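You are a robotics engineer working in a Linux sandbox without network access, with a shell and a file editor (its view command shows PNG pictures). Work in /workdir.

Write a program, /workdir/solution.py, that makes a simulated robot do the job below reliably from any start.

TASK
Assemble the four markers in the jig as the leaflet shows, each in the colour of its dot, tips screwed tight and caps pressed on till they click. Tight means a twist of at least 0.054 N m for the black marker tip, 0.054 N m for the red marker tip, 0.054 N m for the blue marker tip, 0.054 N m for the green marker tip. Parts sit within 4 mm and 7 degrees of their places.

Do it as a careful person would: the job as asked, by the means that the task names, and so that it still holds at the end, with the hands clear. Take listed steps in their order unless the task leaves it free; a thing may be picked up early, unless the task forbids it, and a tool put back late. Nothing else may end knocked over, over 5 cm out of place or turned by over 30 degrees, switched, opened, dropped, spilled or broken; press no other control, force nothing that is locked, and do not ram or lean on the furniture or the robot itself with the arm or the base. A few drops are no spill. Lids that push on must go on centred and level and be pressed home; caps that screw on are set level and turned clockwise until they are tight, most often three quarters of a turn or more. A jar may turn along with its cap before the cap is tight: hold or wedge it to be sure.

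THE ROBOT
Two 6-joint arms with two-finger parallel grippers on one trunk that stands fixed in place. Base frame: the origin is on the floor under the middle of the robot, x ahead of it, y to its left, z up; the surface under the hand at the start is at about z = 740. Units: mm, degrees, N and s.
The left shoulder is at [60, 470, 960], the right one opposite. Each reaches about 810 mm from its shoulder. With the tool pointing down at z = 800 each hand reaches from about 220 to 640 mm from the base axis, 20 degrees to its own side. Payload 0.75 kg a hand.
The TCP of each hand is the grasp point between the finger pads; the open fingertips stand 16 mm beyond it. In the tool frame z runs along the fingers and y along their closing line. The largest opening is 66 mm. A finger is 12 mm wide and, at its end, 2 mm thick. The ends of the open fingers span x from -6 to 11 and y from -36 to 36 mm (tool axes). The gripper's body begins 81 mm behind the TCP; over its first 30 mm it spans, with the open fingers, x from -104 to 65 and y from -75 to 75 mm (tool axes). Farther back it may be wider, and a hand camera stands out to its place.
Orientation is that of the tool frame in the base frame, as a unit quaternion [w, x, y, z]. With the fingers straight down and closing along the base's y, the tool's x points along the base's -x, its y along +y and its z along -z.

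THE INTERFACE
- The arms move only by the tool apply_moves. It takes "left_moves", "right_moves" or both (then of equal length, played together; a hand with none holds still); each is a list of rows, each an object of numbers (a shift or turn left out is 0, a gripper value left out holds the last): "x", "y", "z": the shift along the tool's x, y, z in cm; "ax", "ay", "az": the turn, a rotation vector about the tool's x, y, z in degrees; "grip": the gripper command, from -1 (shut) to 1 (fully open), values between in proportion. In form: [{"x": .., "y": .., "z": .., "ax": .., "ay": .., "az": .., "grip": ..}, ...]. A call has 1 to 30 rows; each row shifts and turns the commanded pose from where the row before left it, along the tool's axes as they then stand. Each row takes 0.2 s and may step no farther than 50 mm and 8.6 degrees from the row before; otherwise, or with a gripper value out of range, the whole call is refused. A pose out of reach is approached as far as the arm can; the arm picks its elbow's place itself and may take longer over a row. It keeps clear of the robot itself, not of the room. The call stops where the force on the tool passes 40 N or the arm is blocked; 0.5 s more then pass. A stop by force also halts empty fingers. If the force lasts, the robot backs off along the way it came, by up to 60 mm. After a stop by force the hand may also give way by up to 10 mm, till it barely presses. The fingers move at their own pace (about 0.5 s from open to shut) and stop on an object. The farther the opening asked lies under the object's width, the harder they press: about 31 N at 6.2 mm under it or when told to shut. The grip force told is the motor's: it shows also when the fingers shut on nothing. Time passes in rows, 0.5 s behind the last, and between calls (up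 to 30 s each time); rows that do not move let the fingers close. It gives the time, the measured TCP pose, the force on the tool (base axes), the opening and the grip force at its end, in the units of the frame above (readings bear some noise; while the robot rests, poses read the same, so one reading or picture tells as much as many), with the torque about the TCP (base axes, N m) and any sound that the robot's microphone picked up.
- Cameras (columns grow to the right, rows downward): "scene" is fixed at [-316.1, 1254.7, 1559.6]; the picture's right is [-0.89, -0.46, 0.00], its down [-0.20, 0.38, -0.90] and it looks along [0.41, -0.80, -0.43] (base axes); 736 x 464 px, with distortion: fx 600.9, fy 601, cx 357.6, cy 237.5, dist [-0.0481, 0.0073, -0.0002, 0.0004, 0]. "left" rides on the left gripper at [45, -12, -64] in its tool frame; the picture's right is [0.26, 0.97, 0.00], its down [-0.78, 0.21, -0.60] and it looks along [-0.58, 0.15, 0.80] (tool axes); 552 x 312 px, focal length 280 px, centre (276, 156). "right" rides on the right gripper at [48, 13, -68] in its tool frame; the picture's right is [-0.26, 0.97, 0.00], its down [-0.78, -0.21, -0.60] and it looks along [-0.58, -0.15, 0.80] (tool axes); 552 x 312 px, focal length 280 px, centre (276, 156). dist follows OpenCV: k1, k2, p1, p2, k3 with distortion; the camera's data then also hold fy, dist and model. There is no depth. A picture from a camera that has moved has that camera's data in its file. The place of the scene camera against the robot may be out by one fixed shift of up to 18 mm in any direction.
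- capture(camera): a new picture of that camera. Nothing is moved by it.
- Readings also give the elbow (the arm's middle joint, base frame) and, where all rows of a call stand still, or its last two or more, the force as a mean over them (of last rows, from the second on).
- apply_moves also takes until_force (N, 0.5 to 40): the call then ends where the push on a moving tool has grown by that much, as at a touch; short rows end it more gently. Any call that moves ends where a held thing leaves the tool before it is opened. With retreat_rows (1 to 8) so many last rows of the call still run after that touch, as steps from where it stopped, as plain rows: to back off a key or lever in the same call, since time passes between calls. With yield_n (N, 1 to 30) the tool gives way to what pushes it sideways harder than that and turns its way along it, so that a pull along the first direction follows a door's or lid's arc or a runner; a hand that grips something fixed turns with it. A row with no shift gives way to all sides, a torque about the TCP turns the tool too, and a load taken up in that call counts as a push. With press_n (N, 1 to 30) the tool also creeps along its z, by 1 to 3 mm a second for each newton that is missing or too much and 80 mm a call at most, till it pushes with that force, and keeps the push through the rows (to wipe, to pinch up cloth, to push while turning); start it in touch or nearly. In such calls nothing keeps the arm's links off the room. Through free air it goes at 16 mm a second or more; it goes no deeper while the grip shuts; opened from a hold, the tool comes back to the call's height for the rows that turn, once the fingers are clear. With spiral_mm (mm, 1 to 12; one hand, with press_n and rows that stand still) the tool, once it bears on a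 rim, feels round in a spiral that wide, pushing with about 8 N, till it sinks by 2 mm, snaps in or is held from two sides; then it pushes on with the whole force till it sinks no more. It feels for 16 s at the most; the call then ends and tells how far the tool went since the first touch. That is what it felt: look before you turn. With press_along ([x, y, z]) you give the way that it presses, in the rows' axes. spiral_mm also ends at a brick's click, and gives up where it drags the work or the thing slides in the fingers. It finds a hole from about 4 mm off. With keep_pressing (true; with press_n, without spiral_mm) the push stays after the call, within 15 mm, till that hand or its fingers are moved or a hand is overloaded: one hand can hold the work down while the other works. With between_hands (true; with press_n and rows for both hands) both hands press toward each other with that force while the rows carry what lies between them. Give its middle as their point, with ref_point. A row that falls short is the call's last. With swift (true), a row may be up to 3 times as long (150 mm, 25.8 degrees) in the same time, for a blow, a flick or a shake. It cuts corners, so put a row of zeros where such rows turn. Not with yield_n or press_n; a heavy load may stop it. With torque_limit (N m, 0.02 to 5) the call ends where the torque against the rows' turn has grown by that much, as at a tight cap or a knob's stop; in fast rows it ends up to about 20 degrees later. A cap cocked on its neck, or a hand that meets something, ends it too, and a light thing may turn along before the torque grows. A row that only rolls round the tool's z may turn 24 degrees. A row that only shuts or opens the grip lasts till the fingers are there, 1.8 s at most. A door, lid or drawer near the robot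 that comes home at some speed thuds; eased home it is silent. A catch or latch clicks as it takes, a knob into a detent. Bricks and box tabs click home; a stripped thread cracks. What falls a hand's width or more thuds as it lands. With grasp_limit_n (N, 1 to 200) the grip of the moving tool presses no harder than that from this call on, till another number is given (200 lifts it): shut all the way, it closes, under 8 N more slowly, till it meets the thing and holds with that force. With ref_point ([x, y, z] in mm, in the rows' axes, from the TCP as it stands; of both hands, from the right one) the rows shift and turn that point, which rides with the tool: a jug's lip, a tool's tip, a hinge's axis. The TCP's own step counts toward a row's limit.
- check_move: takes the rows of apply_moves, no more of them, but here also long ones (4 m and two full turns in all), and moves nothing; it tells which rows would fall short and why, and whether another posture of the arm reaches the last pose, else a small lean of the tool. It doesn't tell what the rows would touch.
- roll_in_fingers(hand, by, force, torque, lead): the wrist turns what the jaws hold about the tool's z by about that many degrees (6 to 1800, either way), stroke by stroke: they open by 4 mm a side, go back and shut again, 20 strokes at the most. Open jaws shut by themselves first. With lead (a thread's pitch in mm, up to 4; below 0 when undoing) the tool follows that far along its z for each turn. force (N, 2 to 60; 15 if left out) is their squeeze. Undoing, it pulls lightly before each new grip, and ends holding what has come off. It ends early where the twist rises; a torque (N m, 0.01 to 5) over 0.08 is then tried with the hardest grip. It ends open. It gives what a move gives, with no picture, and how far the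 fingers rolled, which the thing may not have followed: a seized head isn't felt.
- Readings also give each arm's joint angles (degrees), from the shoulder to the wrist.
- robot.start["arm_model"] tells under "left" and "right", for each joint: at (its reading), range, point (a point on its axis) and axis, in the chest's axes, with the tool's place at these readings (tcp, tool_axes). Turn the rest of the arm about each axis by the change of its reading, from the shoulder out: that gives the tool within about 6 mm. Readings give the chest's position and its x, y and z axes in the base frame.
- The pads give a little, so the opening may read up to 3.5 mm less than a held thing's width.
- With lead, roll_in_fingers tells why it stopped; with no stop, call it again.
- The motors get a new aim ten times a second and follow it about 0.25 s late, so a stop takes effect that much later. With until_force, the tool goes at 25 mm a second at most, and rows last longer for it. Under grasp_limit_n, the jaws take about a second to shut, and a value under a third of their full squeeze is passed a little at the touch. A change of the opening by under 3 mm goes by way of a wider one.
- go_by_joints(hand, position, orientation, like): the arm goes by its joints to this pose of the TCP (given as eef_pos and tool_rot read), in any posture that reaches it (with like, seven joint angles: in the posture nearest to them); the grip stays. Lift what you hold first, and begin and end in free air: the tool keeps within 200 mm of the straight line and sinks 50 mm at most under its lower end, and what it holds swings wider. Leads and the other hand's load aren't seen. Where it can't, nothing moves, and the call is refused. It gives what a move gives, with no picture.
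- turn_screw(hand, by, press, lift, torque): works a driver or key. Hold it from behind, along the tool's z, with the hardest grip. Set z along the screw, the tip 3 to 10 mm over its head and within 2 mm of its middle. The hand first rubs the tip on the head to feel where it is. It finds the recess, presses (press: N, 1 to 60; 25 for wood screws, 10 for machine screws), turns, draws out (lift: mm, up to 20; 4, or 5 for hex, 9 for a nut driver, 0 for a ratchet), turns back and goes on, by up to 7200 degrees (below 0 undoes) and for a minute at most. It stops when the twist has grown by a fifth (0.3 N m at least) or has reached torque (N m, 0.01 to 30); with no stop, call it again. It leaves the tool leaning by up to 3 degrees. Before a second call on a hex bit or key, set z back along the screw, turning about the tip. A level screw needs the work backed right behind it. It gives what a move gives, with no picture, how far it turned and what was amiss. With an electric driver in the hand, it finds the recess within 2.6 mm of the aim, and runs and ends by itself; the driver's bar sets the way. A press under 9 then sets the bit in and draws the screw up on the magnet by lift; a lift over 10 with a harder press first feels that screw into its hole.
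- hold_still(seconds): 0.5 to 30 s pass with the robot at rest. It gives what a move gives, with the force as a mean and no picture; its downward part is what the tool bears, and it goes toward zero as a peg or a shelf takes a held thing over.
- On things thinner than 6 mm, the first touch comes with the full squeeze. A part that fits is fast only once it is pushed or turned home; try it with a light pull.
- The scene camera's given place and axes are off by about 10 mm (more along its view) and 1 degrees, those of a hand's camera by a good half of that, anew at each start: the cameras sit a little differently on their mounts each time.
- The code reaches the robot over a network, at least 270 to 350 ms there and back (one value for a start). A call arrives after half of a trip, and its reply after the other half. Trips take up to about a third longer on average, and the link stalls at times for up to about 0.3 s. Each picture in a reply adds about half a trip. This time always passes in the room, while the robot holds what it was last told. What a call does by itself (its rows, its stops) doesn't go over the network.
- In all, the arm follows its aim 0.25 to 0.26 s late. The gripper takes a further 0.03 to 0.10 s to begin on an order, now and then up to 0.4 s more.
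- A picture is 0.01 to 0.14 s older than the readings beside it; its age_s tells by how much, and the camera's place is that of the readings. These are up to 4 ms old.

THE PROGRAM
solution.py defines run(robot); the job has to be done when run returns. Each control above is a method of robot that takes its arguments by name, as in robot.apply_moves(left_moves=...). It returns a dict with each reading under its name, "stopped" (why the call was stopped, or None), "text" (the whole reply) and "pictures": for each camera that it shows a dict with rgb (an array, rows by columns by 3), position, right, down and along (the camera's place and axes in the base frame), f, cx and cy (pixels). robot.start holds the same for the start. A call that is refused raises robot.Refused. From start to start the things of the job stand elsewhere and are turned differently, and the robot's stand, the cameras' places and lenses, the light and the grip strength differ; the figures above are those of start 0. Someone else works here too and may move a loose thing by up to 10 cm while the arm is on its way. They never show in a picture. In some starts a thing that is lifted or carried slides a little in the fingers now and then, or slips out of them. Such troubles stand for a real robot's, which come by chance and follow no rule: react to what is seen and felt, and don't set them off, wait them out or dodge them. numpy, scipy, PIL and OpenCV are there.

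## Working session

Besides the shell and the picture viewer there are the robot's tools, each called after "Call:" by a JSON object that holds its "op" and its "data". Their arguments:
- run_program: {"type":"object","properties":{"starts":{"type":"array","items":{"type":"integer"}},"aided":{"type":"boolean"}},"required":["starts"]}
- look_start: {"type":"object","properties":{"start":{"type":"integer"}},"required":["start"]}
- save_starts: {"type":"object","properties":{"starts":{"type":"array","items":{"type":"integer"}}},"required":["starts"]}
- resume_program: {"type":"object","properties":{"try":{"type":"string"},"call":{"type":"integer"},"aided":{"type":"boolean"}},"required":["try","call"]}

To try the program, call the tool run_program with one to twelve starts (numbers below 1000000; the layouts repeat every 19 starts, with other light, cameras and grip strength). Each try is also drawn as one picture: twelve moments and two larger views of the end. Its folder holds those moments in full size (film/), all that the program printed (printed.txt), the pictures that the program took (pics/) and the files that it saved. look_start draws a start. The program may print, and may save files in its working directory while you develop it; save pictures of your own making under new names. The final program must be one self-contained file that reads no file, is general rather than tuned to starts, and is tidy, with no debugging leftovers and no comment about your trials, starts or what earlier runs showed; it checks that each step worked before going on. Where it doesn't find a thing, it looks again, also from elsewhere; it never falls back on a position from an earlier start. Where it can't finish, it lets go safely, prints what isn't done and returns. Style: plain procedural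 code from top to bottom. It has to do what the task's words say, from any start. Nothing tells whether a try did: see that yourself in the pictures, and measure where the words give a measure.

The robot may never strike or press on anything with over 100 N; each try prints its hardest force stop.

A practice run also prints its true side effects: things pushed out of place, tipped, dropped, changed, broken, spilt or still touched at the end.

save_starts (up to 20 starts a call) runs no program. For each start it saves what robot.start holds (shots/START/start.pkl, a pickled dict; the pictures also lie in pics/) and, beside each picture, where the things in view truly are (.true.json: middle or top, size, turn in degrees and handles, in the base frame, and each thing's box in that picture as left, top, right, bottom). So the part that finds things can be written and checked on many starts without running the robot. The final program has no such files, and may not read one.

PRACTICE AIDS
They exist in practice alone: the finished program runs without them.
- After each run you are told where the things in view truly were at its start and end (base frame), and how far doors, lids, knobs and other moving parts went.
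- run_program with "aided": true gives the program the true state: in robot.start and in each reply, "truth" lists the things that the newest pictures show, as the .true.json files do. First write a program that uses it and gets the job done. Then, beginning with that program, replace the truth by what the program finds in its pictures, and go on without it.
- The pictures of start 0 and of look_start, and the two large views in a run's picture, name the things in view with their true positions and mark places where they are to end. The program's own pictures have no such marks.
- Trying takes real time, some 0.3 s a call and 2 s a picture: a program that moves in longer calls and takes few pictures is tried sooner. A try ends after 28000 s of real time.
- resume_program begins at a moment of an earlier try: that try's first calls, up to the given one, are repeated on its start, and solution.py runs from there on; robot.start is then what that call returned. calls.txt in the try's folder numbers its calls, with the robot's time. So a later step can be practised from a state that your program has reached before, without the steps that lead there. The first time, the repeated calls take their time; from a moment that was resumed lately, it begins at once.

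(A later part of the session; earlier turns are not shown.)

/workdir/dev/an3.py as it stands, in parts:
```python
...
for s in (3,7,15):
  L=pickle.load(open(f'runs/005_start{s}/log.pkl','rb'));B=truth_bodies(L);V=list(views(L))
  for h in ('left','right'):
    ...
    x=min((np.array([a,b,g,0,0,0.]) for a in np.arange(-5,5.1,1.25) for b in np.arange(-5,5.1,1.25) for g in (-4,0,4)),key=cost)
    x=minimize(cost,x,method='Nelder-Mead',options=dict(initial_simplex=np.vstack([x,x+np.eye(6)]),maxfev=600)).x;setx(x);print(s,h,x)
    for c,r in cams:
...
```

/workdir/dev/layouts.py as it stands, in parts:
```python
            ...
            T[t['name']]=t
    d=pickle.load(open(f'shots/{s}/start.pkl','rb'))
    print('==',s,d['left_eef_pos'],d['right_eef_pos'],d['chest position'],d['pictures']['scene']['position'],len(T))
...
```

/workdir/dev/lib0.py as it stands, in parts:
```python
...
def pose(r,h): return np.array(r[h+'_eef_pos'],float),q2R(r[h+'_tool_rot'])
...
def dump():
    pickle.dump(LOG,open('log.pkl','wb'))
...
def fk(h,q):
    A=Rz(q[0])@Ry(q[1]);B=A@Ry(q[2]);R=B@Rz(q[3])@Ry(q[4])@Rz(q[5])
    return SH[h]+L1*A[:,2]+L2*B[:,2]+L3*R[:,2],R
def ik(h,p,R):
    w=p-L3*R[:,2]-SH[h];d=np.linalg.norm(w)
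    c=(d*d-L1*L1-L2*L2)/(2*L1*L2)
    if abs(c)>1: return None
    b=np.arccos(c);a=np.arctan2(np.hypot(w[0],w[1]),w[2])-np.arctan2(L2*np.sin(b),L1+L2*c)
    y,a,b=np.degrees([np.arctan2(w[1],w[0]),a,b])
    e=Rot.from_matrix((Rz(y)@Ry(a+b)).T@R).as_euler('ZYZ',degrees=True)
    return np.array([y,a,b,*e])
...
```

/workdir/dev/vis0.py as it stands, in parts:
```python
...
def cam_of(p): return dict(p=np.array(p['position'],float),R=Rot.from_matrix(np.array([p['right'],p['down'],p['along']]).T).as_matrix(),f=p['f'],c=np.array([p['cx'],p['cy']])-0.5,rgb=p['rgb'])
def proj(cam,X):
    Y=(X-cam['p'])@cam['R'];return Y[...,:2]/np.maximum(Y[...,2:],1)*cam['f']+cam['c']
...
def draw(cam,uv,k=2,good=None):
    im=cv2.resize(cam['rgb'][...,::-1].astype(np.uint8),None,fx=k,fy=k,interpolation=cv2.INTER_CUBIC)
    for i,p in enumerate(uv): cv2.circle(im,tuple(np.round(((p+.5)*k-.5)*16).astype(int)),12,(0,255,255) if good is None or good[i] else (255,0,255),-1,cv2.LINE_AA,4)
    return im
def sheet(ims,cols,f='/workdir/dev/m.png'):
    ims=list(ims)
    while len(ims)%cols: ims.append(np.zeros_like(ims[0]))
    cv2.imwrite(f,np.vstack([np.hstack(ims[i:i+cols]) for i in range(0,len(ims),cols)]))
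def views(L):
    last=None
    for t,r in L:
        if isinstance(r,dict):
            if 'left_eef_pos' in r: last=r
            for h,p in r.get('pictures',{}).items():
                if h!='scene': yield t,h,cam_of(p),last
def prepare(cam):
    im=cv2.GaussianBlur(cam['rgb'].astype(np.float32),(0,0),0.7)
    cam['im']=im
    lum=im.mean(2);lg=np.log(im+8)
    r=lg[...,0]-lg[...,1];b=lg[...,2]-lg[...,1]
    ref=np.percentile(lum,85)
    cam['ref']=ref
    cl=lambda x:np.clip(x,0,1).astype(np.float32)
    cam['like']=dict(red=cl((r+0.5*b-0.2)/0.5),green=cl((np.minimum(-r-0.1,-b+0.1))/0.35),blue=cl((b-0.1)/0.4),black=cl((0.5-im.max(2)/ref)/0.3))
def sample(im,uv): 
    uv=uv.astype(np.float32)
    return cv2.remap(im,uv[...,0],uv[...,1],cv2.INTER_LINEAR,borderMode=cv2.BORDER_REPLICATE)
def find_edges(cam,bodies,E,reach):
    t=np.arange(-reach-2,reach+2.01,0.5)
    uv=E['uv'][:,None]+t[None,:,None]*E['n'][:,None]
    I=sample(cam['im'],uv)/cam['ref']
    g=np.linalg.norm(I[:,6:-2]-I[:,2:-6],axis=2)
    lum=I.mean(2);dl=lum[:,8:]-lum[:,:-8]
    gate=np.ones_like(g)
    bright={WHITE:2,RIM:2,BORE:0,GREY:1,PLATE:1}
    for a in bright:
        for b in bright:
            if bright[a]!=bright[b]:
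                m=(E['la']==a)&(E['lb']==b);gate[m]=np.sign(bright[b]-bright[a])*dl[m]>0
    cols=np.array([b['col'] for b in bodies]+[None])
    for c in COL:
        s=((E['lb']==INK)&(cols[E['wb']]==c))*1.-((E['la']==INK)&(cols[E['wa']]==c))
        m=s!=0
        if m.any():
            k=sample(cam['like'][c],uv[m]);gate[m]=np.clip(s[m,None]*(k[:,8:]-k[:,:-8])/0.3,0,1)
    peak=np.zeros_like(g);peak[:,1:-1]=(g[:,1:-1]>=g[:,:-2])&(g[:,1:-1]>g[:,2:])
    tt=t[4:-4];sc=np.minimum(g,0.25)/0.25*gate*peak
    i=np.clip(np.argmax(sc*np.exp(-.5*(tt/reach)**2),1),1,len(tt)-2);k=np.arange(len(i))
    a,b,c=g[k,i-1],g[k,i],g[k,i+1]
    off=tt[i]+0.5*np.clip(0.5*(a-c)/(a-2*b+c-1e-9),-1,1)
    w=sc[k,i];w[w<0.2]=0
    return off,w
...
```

View /workdir/dev/m.png

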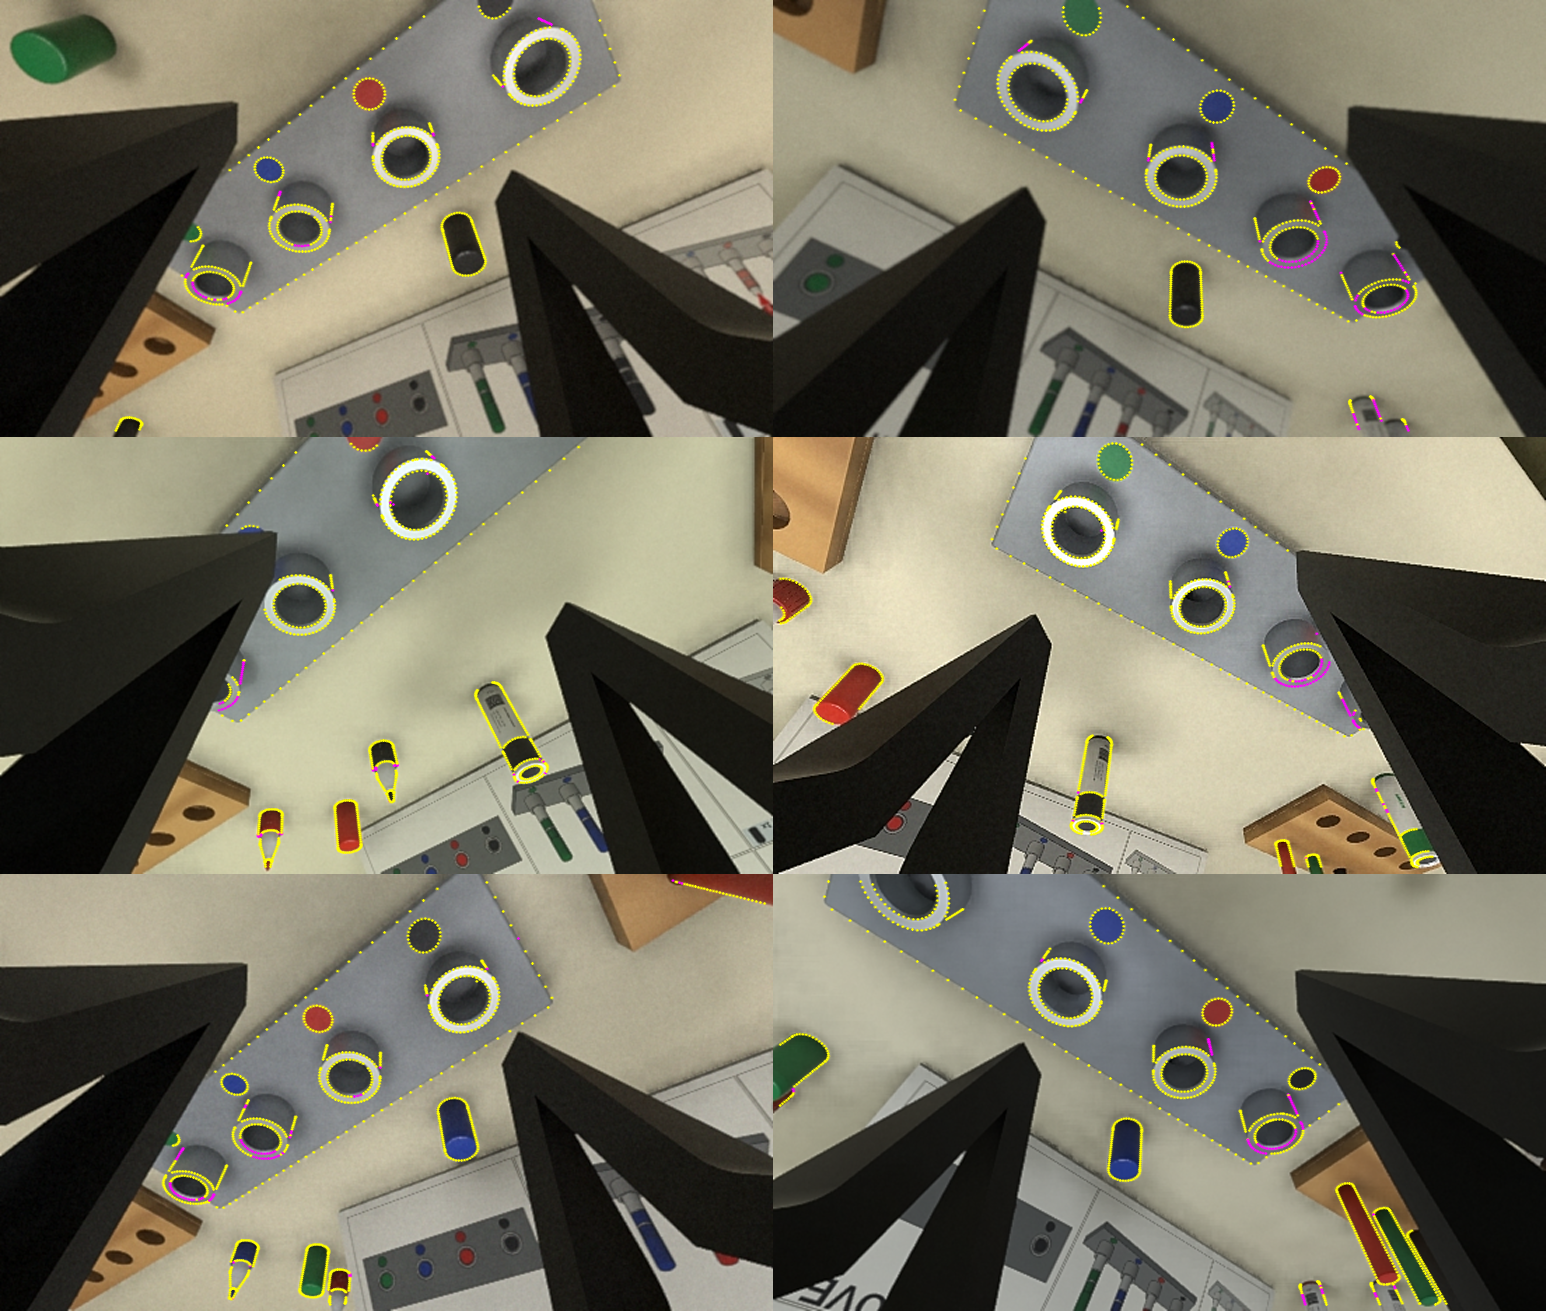

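```bash
cd /workdir; python3 - <<'E'
import re
s=open('dev/vis0.py').read()
s=s.replace("    cam['im']=im\n","    cam['im']=im;cam['lin']=cv2.GaussianBlur(((cam['rgb'].astype(np.float32)/255+.055)/1.055)**2.4,(0,0),0.7)\n")
s=s.replace("    g=np.linalg.norm(I[:,6:-2]-I[:,2:-6],axis=2)\n","    g0=np.linalg.norm(I[:,6:-2]-I[:,2:-6],axis=2);Il=sample(cam['lin'],uv);g=np.linalg.norm(Il[:,6:-2]-Il[:,2:-6],axis=2)\n")
s=s.replace("sc=np.minimum(g,0.25)","sc=np.minimum(g0,0.25)")
open('dev/vis0.py','w').write(s)
E
python3 dev/an4.py 5 0; cat > dev/an5.py <<'E'
from vis0 import *
from scipy.optimize import least_squares
ALL=pickle.load(open('dev/all.pkl','rb'))
for key in sorted({(a['s'],a['h']) for a in ALL}):
    A=[a for a in ALL if (a['s'],a['h'])==key and a['q']>.65];h=key[1]
    D=[]
    for a in A:
        c=a['cam'];mp,mR=a['mount'];R=c['R0']@mR.T;p=c['p0']-R@mp;q=ik(h,p,R)
        C=np.linalg.inv(a['E']['H'])*1.5**2
        if np.sqrt(np.diag(C)[:3].sum())>4: continue
        Rt=c['R']@mR.T;pt=c['p']-Rt@mp
        W=np.linalg.cholesky(np.linalg.inv(C+np.diag([.3**2]*3+[np.radians(.1)**2]*3))).T
        D.append((q,c,W))
        if key in [(3,'right'),(15,'left')]: print(q.round(0),'world dp',pt-p,'rot',Rot.from_matrix(Rt@R.T).as_rotvec(degrees=True),'tool dp',(pt-p)@R,Rot.from_matrix(R.T@Rt).as_rotvec(degrees=True),np.sqrt(np.diag(C)[:3].sum()).round(1))
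    def res(x,use,raw=False):
        x=x*use;out=[]
        for q,c,W in D:
            s1,s2,s3=np.sin(np.radians([q[1],q[1]+q[2],q[1]+q[2]+q[4]]))
            qq=q+x[6:12]+np.array([0,x[12]*(s1*.6+s2*.35+s3*.05),x[13]*(s2*.85+s3*.15),0,x[14]*s3,0])
            p,R=fk(h,qq);p=p+x[15:18];pc=p+R@(mp+x[:3]);Rc=R@Rot.from_rotvec(x[3:6],degrees=True).as_matrix()@mR
            e=np.r_[c['p']-pc,Rot.from_matrix(c['R']@Rc.T).as_rotvec()]
            out.append(e*[1,1,1,57.3,57.3,57.3] if raw else W@e)
        return np.array(out) if raw else np.r_[np.ravel(out),x/np.array([6]*3+[2]*3+[2]*6+[2]*3+[5]*3)]
    for name,use in [('mount',[1]*6+[0]*12),('+joints',[1]*12+[0]*6),('+sag',[1]*15+[0]*3),('+base',[1]*18)]:
        r=least_squares(res,np.zeros(18),args=(np.array(use),),loss='soft_l1')
        print(key,len(D),name,round(r.cost),np.median(abs(res(r.x,np.array(use),True)),0)*1.48,r.x.round(1))
E
python3 dev/an5.py
```

```text
(3, 'left') 21 mount 184 [0.76 0.77 1.17 0.17 0.19 0.38] [-1.7  2.9 -3.1 -1.7  1.4  0.8  0.   0.   0.   0.   0.   0.   0.   0.   0.   0.   0.   0. ]
(3, 'left') 21 +joints 40 [0.74 0.66 0.81 0.12 0.23 0.08] [-2.6  2.3 -1.7 -0.2  0.3 -0.1 -0.4  0.2 -0.5  1.7  1.3  0.1  0.   0.   0.   0.   0.   0. ]
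(3, 'left') 21 +sag 34 [0.69 0.76 0.69 0.17 0.12 0.07] [-1.9  2.4 -2.5 -0.2  0.1 -0.1 -0.5  0.8 -0.5  1.7  1.5  0.1 -0.5 -0.3  0.   0.   0.   0. ]
(3, 'left') 21 +base 27 [0.66 0.49 0.82 0.12 0.2  0.08] [-1.4  2.6 -1.8 -0.2 -0.1 -0.2 -0.6  0.4 -0.3  1.8  1.7  0.  -0.3 -0.3  0.   2.2 -0.8  0.2]
[42.  6. 88.  0. 87.  0.] world dp [ 10.58  -6.29 -11.48] rot [-2.01 -2.01 -2.98] tool dp [ -3.74 -11.83  11.39] [ 2.8  -0.14  3.01] 1.6
[30. 29. 56.  0. 95. -0.] world dp [  9.39  -5.86 -10.78] rot [-2.46 -1.19 -3.31] tool dp [-5.26 -9.77 10.76] [2.73 0.17 3.31] 3.1
[59. 26. 61. -0. 93.  0.] world dp [ 11.1   -2.93 -12.29] rot [-1.34 -2.54 -3.32] tool dp [ -3.21 -11.01  12.31] [ 2.86 -0.15  3.32] 1.4
[50. 36. 49. -0. 80. -0.] world dp [ 10.48  -0.25 -11.6 ] rot [-1.05 -1.62 -3.33] tool dp [-3.27 -8.24 12.88] [ 2.71 -0.21  2.72] 1.5
[50. 40. 52. -0. 77. -0.] world dp [ 10.18  -1.12 -11.7 ] rot [-1.32 -1.8  -3.03] tool dp [-3.39 -8.55 12.54] [ 2.74 -0.13  2.58] 1.1
[50. 46. 53. -0. 76.  0.] world dp [  9.79  -2.3  -11.88] rot [-1.49 -2.03 -2.71] tool dp [-3.4  -9.   12.23] [ 2.74 -0.15  2.48] 0.9
[50. 52. 49. -0. 79.  0.] world dp [  9.16  -3.4  -12.08] rot [-1.65 -2.33 -2.61] tool dp [-3.23 -9.22 12.08] [ 2.85 -0.21  2.61] 0.8
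[ 50.  52.  49.  -0.  79. -39.] world dp [  8.87   1.97 -12.03] rot [-1.66 -1.97 -2.72] tool dp [-2.03 -8.84 12.04] [1.96 1.67 2.73] 0.8
[50. 52. 49. -0. 79. 40.] world dp [  6.15  -7.83 -11.86] rot [-1.88 -2.49 -2.58] tool dp [-4.59 -8.8  11.89] [ 2.31 -2.08  2.59] 0.8
[50. 52. 49.  0. 79.  0.] world dp [  9.11  -3.55 -12.28] rot [-1.68 -2.44 -2.57] tool dp [-3.22 -9.3  12.23] [ 2.92 -0.27  2.6 ] 0.8
[50. 49. 53.  0. 76. -0.] world dp [  9.56  -2.67 -12.15] rot [-1.57 -2.11 -2.64] tool dp [-3.42 -9.08 12.33] [ 2.76 -0.15  2.5 ] 0.8
[50. 49. 52. -0. 54.  0.] world dp [ 10.16   2.9  -11.27] rot [-0.63 -1.02 -2.35] tool dp [-3.16 -5.95 13.9 ] [ 2.06 -0.17  1.63] 1.1
[50. 39. 79.  0. 39.  0.] world dp [  9.07   2.7  -11.15] rot [-0.63 -0.86 -1.57] tool dp [-2.86 -5.26 13.34] [ 1.6  -0.06  1.03] 0.6
[50. 27. 95. -0. 39.  0.] world dp [  9.12   0.82 -10.8 ] rot [-0.79 -0.91 -1.51] tool dp [-2.68 -6.47 12.3 ] [1.62 0.02 1.04] 0.8
[50. 35. 77. -0. 67. -0.] world dp [  8.66  -3.56 -11.76] rot [-1.7  -2.36 -2.2 ] tool dp [-2.72 -8.93 11.79] [ 2.91 -0.2   2.18] 1.1
[ 45.  13. 112.   0.  56.  -0.] world dp [ 10.2   -5.75 -11.99] rot [-1.59 -1.76 -1.54] tool dp [ -3.4  -11.29  11.92] [ 2.34 -0.13  1.58] 0.7
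[10. 26. 93.  1. 61. -0.] world dp [  7.63  -8.39 -10.07] rot [-2.49  0.69 -1.32] tool dp [-5.97 -9.74  9.97] [2.33 1.11 1.32] 3.6
[14. 41. 68.  1. 71. -0.] world dp [  4.47  -6.86 -12.45] rot [-2.76 -0.98 -1.25] tool dp [-2.69 -7.88 12.36] [ 2.91 -0.3   1.25] 3.5
[29. 36. 79.  0. 66. -0.] world dp [  8.08  -7.73 -11.54] rot [-2.   -0.93 -1.83] tool dp [ -3.6  -10.77  11.36] [2.15 0.14 1.89] 2.3
(3, 'right') 19 mount 195 [1.5  0.93 0.65 0.19 0.32 0.73] [-3.9 -3.7 12.9  2.7 -0.1  2.5  0.   0.   0.   0.   0.   0.   0.   0.   0.   0.   0.   0. ]
(3, 'right') 19 +joints 32 [0.46 0.49 0.37 0.06 0.11 0.05] [-3.7 -4.7 11.9  0.1 -0.3  2.4  0.8  0.2 -0.2 -2.8  0.2  1.6  0.   0.   0.   0.   0.   0. ]
(3, 'right') 19 +sag 31 [0.52 0.51 0.44 0.07 0.12 0.05] [-3.5 -4.8 11.9  0.1 -0.4  2.4  0.8  0.4  0.1 -2.8  0.3  1.6 -0.1 -0.4  0.1  0.   0.   0. ]
(3, 'right') 19 +base 23 [0.43 0.56 0.47 0.06 0.14 0.05] [-2.9 -4.8 12.9  0.1 -0.6  2.5  0.9  0.   0.2 -2.8  0.4  1.6  0.1 -0.2  0.1  2.   1.1  1.1]
(7, 'left') 15 mount 345 [2.17 2.98 1.66 0.28 0.3  2.04] [-14.2 -15.1   7.7  -9.5   0.3   1.5   0.    0.    0.    0.    0.    0.    0.    0.    0.    0.    0.    0. ]
(7, 'left') 15 +joints 91 [1.43 0.38 0.78 0.09 0.22 0.16] [-15.4 -14.9  -3.6  -1.    0.1  -0.9  -2.5   0.7   0.8   9.   -0.9  -2.2   0.    0.    0.    0.    0.    0. ]
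(7, 'left') 15 +sag 89 [1.13 0.57 0.6  0.12 0.1  0.15] [-16.6 -15.   -2.7  -1.    0.2  -0.9  -2.5  -0.    1.    9.   -1.   -2.2   0.5   0.2  -0.    0.    0.    0. ]
(7, 'left') 15 +base 61 [0.43 0.65 0.67 0.09 0.14 0.15] [-7.2 -7.8 -0.6 -1.1  1.2 -1.1 -3.   0.2 -0.1  8.9 -1.2 -2.4  0.4  0.5 -0.2  1.6 -6.3 -1.2]
(7, 'right') 19 mount 114 [1.18 1.42 0.73 0.19 0.15 0.12] [ 3.5  2.2 -4.9  0.5 -0.9 -1.2  0.   0.   0.   0.   0.   0.   0.   0.   0.   0.   0.   0. ]
(7, 'right') 19 +joints 46 [0.57 0.67 0.82 0.11 0.11 0.07] [ 3.7 -0.9 -1.8  0.4 -0.1 -0.2  0.5 -0.6  0.2 -0.2 -0.5 -0.4  0.   0.   0.   0.   0.   0. ]
(7, 'right') 19 +sag 43 [0.53 0.91 0.68 0.15 0.1  0.05] [ 3.5 -0.9 -1.5  0.3 -0.  -0.2  0.5 -1.   0.5 -0.2 -0.6 -0.4  0.4 -0.2 -0.   0.   0.   0. ]
(7, 'right') 19 +base 25 [0.44 0.36 0.35 0.07 0.1  0.03] [ 3.  -1.3 -2.6  0.3  0.2 -0.3  0.3  0.1 -0.2 -0.3 -0.6 -0.5 -0.1 -0.4  0.  -4.7 -1.5  0.3]
[-2. 16. 74. -1. 89.  0.] world dp [3.16 2.92 5.09] rot [-0.53  0.63 -2.48] tool dp [-3.06  2.95 -5.14] [0.57 0.66 2.46] 3.4
[-42.   5.  88.  -0.  87.   0.] world dp [ 5.35 -0.65  5.17] rot [ 0.52  1.02 -2.53] tool dp [-4.37  3.09 -5.21] [0.3  1.12 2.52] 1.1
[-29.  28.  57.  -0.  94.   0.] world dp [4.65 0.26 5.01] rot [ 0.23  0.91 -2.53] tool dp [-3.95  2.49 -5.  ] [0.27 0.92 2.53] 1.4
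[-59.  25.  63.   0.  92.   0.] world dp [ 4.03 -2.36  4.9 ] rot [ 0.94  0.73 -2.44] tool dp [-4.07  2.28 -4.9 ] [0.14 1.17 2.44] 1.0
[-50.  36.  48.  -0.  81.   0.] world dp [3.96 0.28 6.27] rot [ 1.05  0.51 -2.47] tool dp [-3.82  3.25 -5.47] [0.37 1.14 2.46] 1.7
[-50.  40.  52.   0.  77.   0.] world dp [ 3.35 -0.08  5.22] rot [ 0.94  0.47 -2.5 ] tool dp [-3.09  2.54 -4.75] [0.21 1.02 2.5 ] 0.8
[-50.  46.  53.  -0.  75.   0.] world dp [ 3.94 -0.12  4.7 ] rot [ 0.82  0.59 -2.5 ] tool dp [-3.05  2.96 -4.42] [0.18 1.01 2.49] 0.7
[-50.  51.  50.  -0.  79.   0.] world dp [ 4.68 -0.35  4.33] rot [ 0.67  0.88 -2.5 ] tool dp [-3.27  3.38 -4.32] [0.26 1.08 2.5 ] 0.7
[-50.  51.  50.  -0.  79. -40.] world dp [5.14 2.55 4.25] rot [ 0.13  0.81 -2.62] tool dp [-4.6   3.43 -4.25] [0.02 0.84 2.61] 0.8
[-50.  51.  50.  -0.  79.  39.] world dp [ 2.85 -2.07  4.4 ] rot [ 1.27  0.63 -2.48] tool dp [-2.1   2.86 -4.38] [0.64 1.26 2.48] 0.6
[-50.  51.  50.  -0.  79.  89.] world dp [-0.09 -2.3   4.33] rot [ 1.51  0.01 -2.54] tool dp [-1.55  1.73 -4.32] [1.16 0.95 2.54] 0.9
[-50.  51.  50.   0.  79.   0.] world dp [ 4.5  -0.37  4.55] rot [ 0.66  0.86 -2.52] tool dp [-3.17  3.24 -4.53] [0.25 1.06 2.51] 0.7
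[-50.  48.  53.   0.  76.   0.] world dp [ 3.95 -0.19  4.59] rot [ 0.81  0.71 -2.54] tool dp [-2.93  2.94 -4.42] [0.19 1.07 2.54] 0.7
[-50.  49.  52.  -0.  55.   0.] world dp [3.42 1.46 5.49] rot [ 1.32  0.1  -2.64] tool dp [-3.26  3.55 -4.55] [0.42 1.09 2.71] 1.1
[-50.  38.  80.  -0.  38.   1.] world dp [2.69 1.41 5.14] rot [ 1.28 -0.04 -2.61] tool dp [-2.64  2.96 -4.46] [0.27 0.97 2.72] 0.5
[-50.  26.  96.   0.  38.  -0.] world dp [3.32 0.85 4.98] rot [ 1.13  0.2  -2.62] tool dp [-3.05  3.09 -4.21] [0.33 0.99 2.66] 0.4
[-50.  35.  78.  -0.  67.  -0.] world dp [ 4.91 -0.62  4.66] rot [ 0.71  0.92 -2.55] tool dp [-3.66  3.37 -4.63] [0.27 1.14 2.54] 0.6
[-45.  13. 112.  -0.  56.  -0.] world dp [ 5.4  -0.2   4.87] rot [ 0.52  1.04 -2.65] tool dp [-3.94  3.66 -4.91] [0.34 1.11 2.65] 0.6
[-14.   7. 119.  -1.  54.   1.] world dp [5.03 1.11 4.99] rot [-0.13  1.06 -2.58] tool dp [-4.57  2.25 -5.05] [0.38 1.04 2.56] 1.3
[-10.  25.  94.  -1.  61.   1.] world dp [5.29 1.24 5.4 ] rot [-0.2   1.22 -2.44] tool dp [-5.02  2.07 -5.41] [0.42 1.21 2.42] 1.2
[-14.  41.  69.  -1.  70.   0.] world dp [5.02 2.12 4.21] rot [-0.29  0.94 -2.76] tool dp [-4.37  3.2  -4.26] [0.51 0.89 2.74] 1.2
[-29.  36.  79.  -1.  66.   0.] world dp [4.67 1.11 5.03] rot [ 0.    0.89 -2.62] tool dp [-3.43  3.19 -5.14] [0.38 0.8  2.62] 0.6
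(15, 'left') 22 mount 59 [0.68 0.55 0.55 0.12 0.12 0.1 ] [-4.1  5.5 -5.5  0.3  1.   2.6  0.   0.   0.   0.   0.   0.   0.   0.   0.   0.   0.   0. ]
(15, 'left') 22 +joints 30 [0.67 0.36 0.32 0.08 0.12 0.06] [-4.1  3.2 -6.7  0.6  0.6  1.1  0.1  0.3 -0.3  0.3  0.3  1.4  0.   0.   0.   0.   0.   0. ]
(15, 'left') 22 +sag 29 [0.58 0.34 0.28 0.08 0.1  0.05] [-3.9  3.2 -7.1  0.6  0.6  1.1  0.1  0.6 -0.4  0.3  0.4  1.4 -0.2  0.1 -0.1  0.   0.   0. ]
(15, 'left') 22 +base 22 [0.38 0.37 0.24 0.1  0.12 0.05] [-3.9  2.9 -7.7  0.5  0.6  1.1 -0.1  0.3 -0.1  0.2  0.4  1.3 -0.  -0.1 -0.3  1.8  0.5 -1.2]
(15, 'right') 19 mount 64 [0.38 0.69 0.56 0.14 0.07 0.09] [ 0.1 -3.4 -3.7 -0.7 -0.8 -3.   0.   0.   0.   0.   0.   0.   0.   0.   0.   0.   0.   0. ]
(15, 'right') 19 +joints 20 [0.46 0.28 0.44 0.08 0.04 0.08] [-0.7 -2.5 -1.7 -0.2 -0.2 -1.4 -0.1 -0.6  0.5  0.5 -0.6 -1.8  0.   0.   0.   0.   0.   0. ]
(15, 'right') 19 +sag 19 [0.48 0.24 0.36 0.11 0.04 0.08] [-0.7 -2.5 -1.5 -0.2 -0.1 -1.4 -0.1 -0.8  0.9  0.5 -0.6 -1.8  0.3 -0.5  0.   0.   0.   0. ]
(15, 'right') 19 +base 18 [0.4  0.13 0.31 0.08 0.04 0.07] [-0.8 -2.5 -1.1 -0.2 -0.1 -1.4 -0.1 -0.6  0.8  0.5 -0.6 -1.8  0.2 -0.5  0.1 -0.6 -0.5  0.9]Traceback (most recent call last):
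  File "/workdir/dev/an4.py", line 17, in <module>
    E=fit_cam(cam,B,(5,3,2))
  File "/workdir/dev/vis0.py", line 153, in fit_cam
    off,w=find_edges(cam,bodies,E,reach)
          ~~~~~~~~~~^^^^^^^^^^^^^^^^^^^^
  File "/workdir/dev/vis0.py", line 125, in find_edges
    g0=np.linalg.norm(I[:,6:-2]-I[:,2:-6],axis=2);Il=sample(cam['lin'],uv);g=np.linalg.norm(Il[:,6:-2]-Il[:,2:-6],axis=2)
                                                            ~~~^^^^^^^
KeyError: 'lin'
```

```bash
cd /workdir; sed -i "s/^PAR=/for a in ALL: prepare(a['cam']);a['cam']['f']=279.8;a['cam']['c']=np.array([275.5,155.5])\nPAR=/" dev/an4.py; python3 dev/an4.py 6 3 | tail -14; cat > dev/an6.py <<'E'
from vis0 import *
ims=[]
L=pickle.load(open(f'runs/005_start15/log.pkl','rb'))
for t,h,c,r in views(L):
    if t=='fing':
        im=(255*np.clip(c['rgb'][...,::-1]/140.,0,1)**.6).astype(np.uint8);ims.append(cv2.resize(im,None,fx=1.3,fy=1.3));print(h,r[h+'_grip_width'])
sheet([ims[i] for i in (0,4,2,6,3,7)],2)
E
python3 dev/an6.py
```

```text
5 0.82 0.94
{'pitch': 74.96, 'sy': -0.37, 'dy': -31.42, 'top': 15.17, 'hx': 150.0, 'hy': 45.0}
barrel [[0.0, 0.0], [0.0, 10.5], [0.74, 10.9], [56.23, 10.74], [75.21, 10.74], [78.0, 11.32], [78.0, 7.72], [3.0, 7.5], [3.0, 0.0]]
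core [[11.57, 0.0], [11.57, 6.81], [86.0, 6.81], [86.0, 0.0]]
tip [[0.0, 0.0], [0.0, 10.71], [19.86, 10.71], [19.86, 7.93], [28.0, 8.17], [43.68, 2.92], [43.68, 3.17], [51.0, 1.71], [52.0, 0.0]]
cap [[0.0, 0.0], [0.0, 11.17], [41.0, 10.88], [41.0, 0.0]]
socket [[12.0, 17.01], [42.46, 17.03], [42.46, 12.83], [14.5, 11.5], [14.5, 0.0]]
dot [[16.63, 8.43], [16.63, 0.0]]
(3, 'left') 279.2717391941363 [274.77 155.98]
(3, 'right') 280.41653337925965 [275.05 155.26]
(7, 'left') 280.17028861542246 [274.76 156.69]
(7, 'right') 280.88887210510046 [275.36 155.3 ]
(15, 'left') 280.07140966686 [274.77 156.37]
(15, 'right') 281.0096584964982 [275.24 155.36]
right 66.0
right 42.9
right 21.0
right 0.0
left 66.0
left 42.9
left 21.0
left 0.0
```

View /workdir/dev/m.png

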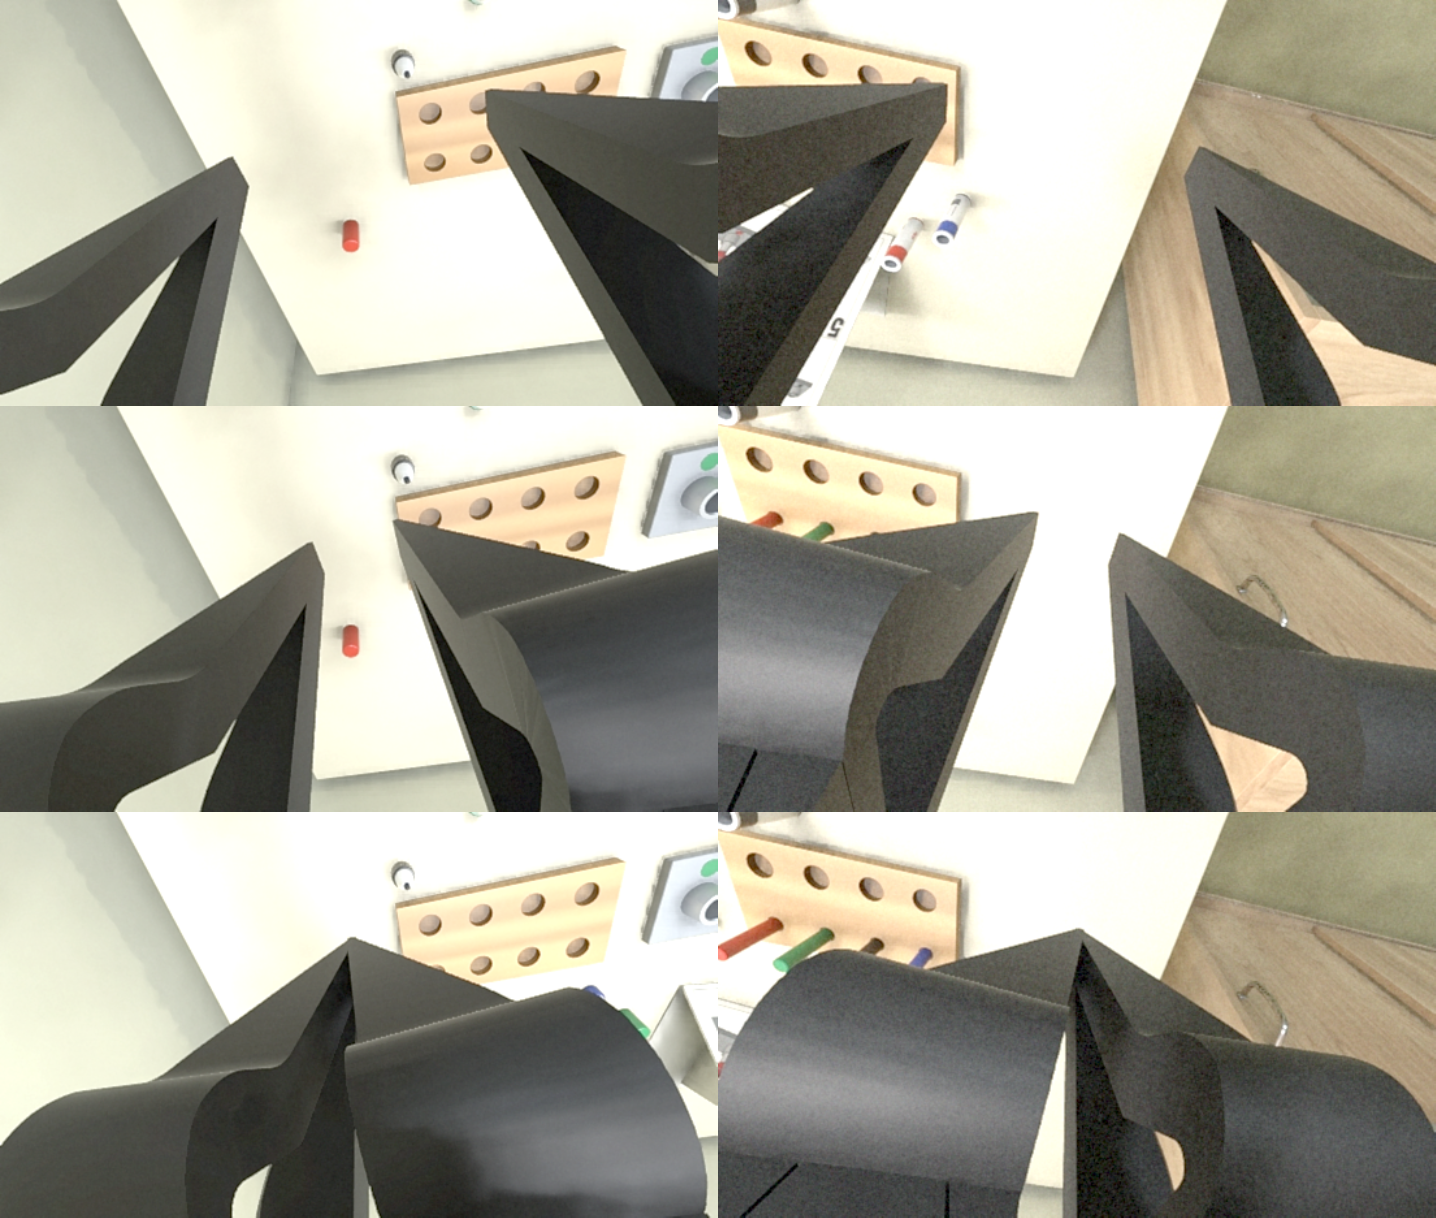

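```bash
cd /workdir; cat > dev/an7.py <<'E'
from vis0 import *
from scipy.optimize import least_squares,minimize
G0=np.array([7.,-3,16,1.0,-10,0,20,20,16]) # xa xb zt t xc yc xd yd ztb
def poly(g,s,w):
    xa,xb,zt,t,xc,yc,xd,yd,zb=g
    P=np.array([[xd,yd,-15],[xa,t,zt],[xa,0,zt],[xb,0,zb],[xc,yc,-25]]);P[:,1]=s*(P[:,1]+w/2);return P
def mk(c,x): return dict(c,p=c['mp']+x[:3],R=Rot.from_rotvec(x[3:6],degrees=True).as_matrix()@c['mR'])
SETS=[]
for s in (3,7,15):
    L=pickle.load(open(f'runs/005_start{s}/log.pkl','rb'));V=list(views(L))
    for h in ('left','right'):
        c0=[c for t,hh,c,r in V if hh==h][0];p0,R0=pose(L[0][1],h)
        base=dict(f=c0['f'],c=c0['c'],mp=(c0['p']-p0)@R0,mR=R0.T@c0['R'],key=(s,h))
        im=np.percentile([c['rgb'] for t,hh,c,r in V if hh==h and t=='cap'],75,axis=0)
        SETS.append([dict(base,rgb=im,w=66.)]+[dict(base,rgb=c['rgb'],w=r[h+'_grip_width']) for t,hh,c,r in V if hh==h and t=='fing' and 30<r[h+'_grip_width']<60])
for s in range(19):
    if s in (3,7,15): continue
    d=pickle.load(open(f'shots/{s}/start.pkl','rb'))
    for h in ('left','right'):
        c0=cam_of(d['pictures'][h]);p0,R0=pose(d,h)
        SETS.append([dict(f=c0['f'],c=c0['c'],mp=(c0['p']-p0)@R0,mR=R0.T@c0['R'],key=(s,h),rgb=c0['rgb'],w=66.)])
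Wt=np.array([(np.eye(5)[i]*(1-u)+np.eye(5)[i+1]*u) for i,n in ((0,25),(2,8),(3,25)) for u in np.linspace(.12,.9,n)]);SEG=np.repeat([0,2,3],[25,8,25])
def pts(c,x,g):
    cam=mk(c,x);U=[];Nn=[]
    for s in (1,-1):
        P=poly(g,s,c['w']);U.append(proj(cam,Wt@P));t=np.diff(proj(cam,P),axis=0)[SEG];Nn.append(s*t[:,::-1]*[-1,1]/np.linalg.norm(t,axis=1)[:,None])
    return np.vstack(U),np.vstack(Nn)
X=np.zeros((len(SETS),6));g=G0.copy()
for k,St in enumerate(SETS):
    for c in St: prepare(c);c['dark']=np.clip((0.45-c['im'].mean(2)/c['ref'])/.2,0,1).astype(np.float32)
def coarse(k):
    c=SETS[k][0]
    for sg in (10,4):
        d=cv2.GaussianBlur(c['dark'],(0,0),sg)
        def cost(x):
            u,n=pts(c,np.r_[x,0,0,0],g);return (sample(d,(u+n*sg)[None])-sample(d,(u-n*sg)[None])).sum()
        x0=X[k,:3] if sg==4 else np.zeros(3)
        X[k]=np.r_[minimize(cost,x0,method='Nelder-Mead',options=dict(initial_simplex=np.vstack([x0,x0+3*np.eye(3)]),xatol=.1,fatol=.1)).x,0,0,0]
for rnd,reach in enumerate((20,14,10,6,4,8,5,3,3)):
    n_use=6 if rnd<5 else len(SETS)
    if rnd in (0,5):
        for k in range(n_use): coarse(k)
    OBS=[]
    for k,St in enumerate(SETS[:n_use]):
        for c in St:
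            u,n=pts(c,X[k],g);t=np.arange(-reach-1,reach+1.01,.25)
            I=sample(c['lin'].mean(2) if reach<5 else -c['dark'],u[:,None]+t[None,:,None]*n[:,None]);gr=I[:,8:]-I[:,:-8];i=gr.argmax(1)
            ok=(u>3).all(1)&(u<[548,308]).all(1)&(gr.max(1)>.04)
            OBS.append((k,c,u+t[4:-4][i,None]*n,n,ok))
    for it in range(4):
        N=9+6*n_use;H=np.zeros((N,N));b=np.zeros(N);rs=[]
        for k,c,e,n,ok in OBS:
            f=lambda v:((pts(c,v[9:],v[:9])[0]-e)*n).sum(1)[ok]
            v=np.r_[g,X[k]];r=f(v);J=np.array([(f(v+1e-3*d)-r)/1e-3 for d in np.eye(15)]).T;w=1/(1+(r/(reach/6))**2);ix=np.r_[0:9,9+6*k:15+6*k]
            H[np.ix_(ix,ix)]+=J.T@(J*w[:,None]);b[ix]-=J.T@(w*r);rs.append(np.median(abs(r)))
        pr=np.r_[np.full(9,1e-3),np.tile([1/25]*3+[1]*3,n_use)];v=np.r_[g-G0,X[:n_use].ravel()]
        d=np.linalg.solve(H+np.diag(pr),b-pr*v);g+=d[:9];X[:n_use]+=d[9:].reshape(-1,6)
    print(g,np.median(rs).round(2),np.max(rs).round(2))
for k,St in enumerate(SETS): print(St[0]['key'],St[0]['mp'].round(1),X[k].round(1))
print(X.std(0))
pickle.dump((g,{St[0]['key']:X[k] for k,St in enumerate(SETS)}),open('dev/fing.pkl','wb'))
sheet([draw(SETS[k][-1],pts(SETS[k][-1],X[k],g)[0],1.) for k in (0,1,2,8,13,20)],3)
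E
python3 dev/an7.py
```

```text
[  8.95   0.28  21.74  10.7  -15.56   4.54  15.62  24.14  15.27] 0.48 0.72
[  9.61   1.11  15.42   4.21 -14.2    4.36  16.18  17.15  15.  ] 0.31 0.58
[  9.71   1.03  14.26   4.24 -14.4    4.45  15.9   16.51  14.29] 0.27 0.61
[  9.7    1.03  14.21   4.21 -14.27   4.39  15.88  16.58  14.39] 0.26 0.57
[ 10.24   0.5   15.24   2.64 -14.25   4.19  16.43  15.72  15.34] 0.15 0.19
[  7.65  -1.57  17.01   2.68 -17.57   4.55  13.74  17.8   17.07] 0.24 0.59
[  7.56  -1.58  16.54   2.88 -17.3    4.45  13.71  17.39  16.65] 0.24 0.55
[  7.68  -2.05  17.21   2.54 -17.47   4.29  14.17  16.5   17.31] 0.15 0.22
[  7.7   -2.06  17.2    2.48 -17.46   4.28  14.13  16.6   17.31] 0.2 0.25
(3, 'left') [ 46.9 -12.6 -67.6] [-0.1  2.5 -0.1 -0.6 -0.1  0. ]
(3, 'right') [ 47.7  12.7 -67.4] [-3.6 -6.7 13.5 -0.1 -0.3  0.3]
(7, 'left') [ 48.3 -12.9 -67.5] [-8.4 -5.9  4.5 -0.4  0.5  0.7]
(7, 'right') [ 47.5  12.4 -67.9] [ 2.4 -0.5 -2.3  0.4  0.3 -0.1]
(15, 'left') [ 48.1 -13.3 -67.3] [-4.9  3.7 -3.6  0.4  0.7  0.5]
(15, 'right') [ 47.5  12.6 -67.6] [-2.1 -0.3 -0.4  0.  -0.1  0.6]
(0, 'left') [ 44.7 -12.8 -64. ] [  5.1  -5.8 -16.9  -0.3   0.2  -0.4]
(0, 'right') [ 47.6  12.3 -67.7] [ 1.8 -2.8  2.3  0.6 -0.3  0.7]
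(1, 'left') [ 47.7 -13.4 -67.7] [-0.1  0.3 -8.4 -0.6 -0.4 -0.3]
(1, 'right') [ 47.2  12.7 -67.6] [ 2.5  0.2  5.7  0.1 -0.6 -0.4]
(2, 'left') [ 48.5 -12.6 -67.3] [ 1.   0.7  6.5  0.2 -0.   0.1]
(2, 'right') [ 47.7  12.8 -67.5] [ 0.6 -4.8  4.5  0.2 -0.2  0.3]
(4, 'left') [ 47.4 -11.7 -67.4] [ 7.4 -1.1 -4.3 -0.8 -0.2 -0. ]
(4, 'right') [ 47.7  12.6 -67.7] [ 0.9  1.2 -6.2  0.4  0.2 -0.4]
(5, 'left') [ 46.9 -12.1 -67.5] [ 6.1 -1.5 -2.2 -0.1  0.5 -0.3]
(5, 'right') [ 47.6  12.7 -67.8] [ 4.1  0.4 -4.8  0.2  0.3 -0.3]
(6, 'left') [ 47.9 -11.5 -67.6] [-1.8 -0.9  0.9 -0.2 -0.4  0.1]
(6, 'right') [ 49.2  13.2 -66.6] [-7.2 -9.4 -1.9  0.1 -0.1  0.2]
(8, 'left') [ 48.5 -12.3 -67.4] [-3.8  2.1  5.6 -0.5  0.  -0.4]
(8, 'right') [ 47.6  12.8 -67.5] [ 6.4  3.8 -6.9 -0.1 -0.1  0.3]
(9, 'left') [ 48.7 -12.9 -67.2] [ 3.9  1.2 -4.4 -0.2  0.2 -0. ]
(9, 'right') [ 47.6  12.7 -67.9] [ 3.7  4.4 -4.   0.1 -0.3 -0. ]
(10, 'left') [ 46.5 -12.6 -67.3] [-0.1  0.5  0.5 -0.7 -0.3  0.2]
(10, 'right') [ 47.3  12.4 -67.7] [-1.3  0.3 -1.7 -0.5  0.   0.1]
(11, 'left') [ 47.  -12.2 -67.3] [-7.8 -7.3  6.7  0.1 -0.3  0.1]
(11, 'right') [ 47.3  12.7 -67.6] [ 2.1  2.8 -1.4  0.4 -0.   0. ]
(12, 'left') [ 46.8 -11.8 -65. ] [  7.9   0.9 -13.5  -0.5  -0.1   0.2]
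(12, 'right') [ 47.6  12.8 -67.5] [ 3.7 -3.7 -2.7  0.2 -0.2 -0.4]
(13, 'left') [ 46.8 -12.1 -67.2] [-7.   2.7  1.1  0.1 -0.1 -0.3]
(13, 'right') [ 47.8  12.8 -67.9] [ 9.1 -5.2 -5.6  0.   0.7 -0.2]
(14, 'left') [ 48.3 -12.7 -67.4] [-6.  -0.5  5.9  0.   0.3 -0.1]
(14, 'right') [ 47.6  12.6 -67.4] [-1.9  0.5  9.4 -0.2  0.1  0.4]
(16, 'left') [ 47.2 -13.4 -67.5] [ 2.1  4.8  2.9  0.4  0.1 -0.5]
(16, 'right') [ 47.2  12.6 -67.6] [-0.4  2.7  7.9  0.4 -0.4 -0. ]
(17, 'left') [ 47.3 -11.6 -67.2] [-4.5 -6.1 -1.8  0.4 -0.1 -0.1]
(17, 'right') [ 47.8  13.2 -67.4] [ 1.5  5.8 -6.9 -0.2 -0.1  0.1]
(18, 'left') [ 47.9 -13.4 -67.3] [-1.1 -4.   7.6  0.4 -0.   0.4]
(18, 'right') [ 47.5  12.6 -67.5] [-9.8 -2.6 14.7 -0.1  0.5 -0.1]
[4.71 3.68 6.63 0.36 0.31 0.32]
```

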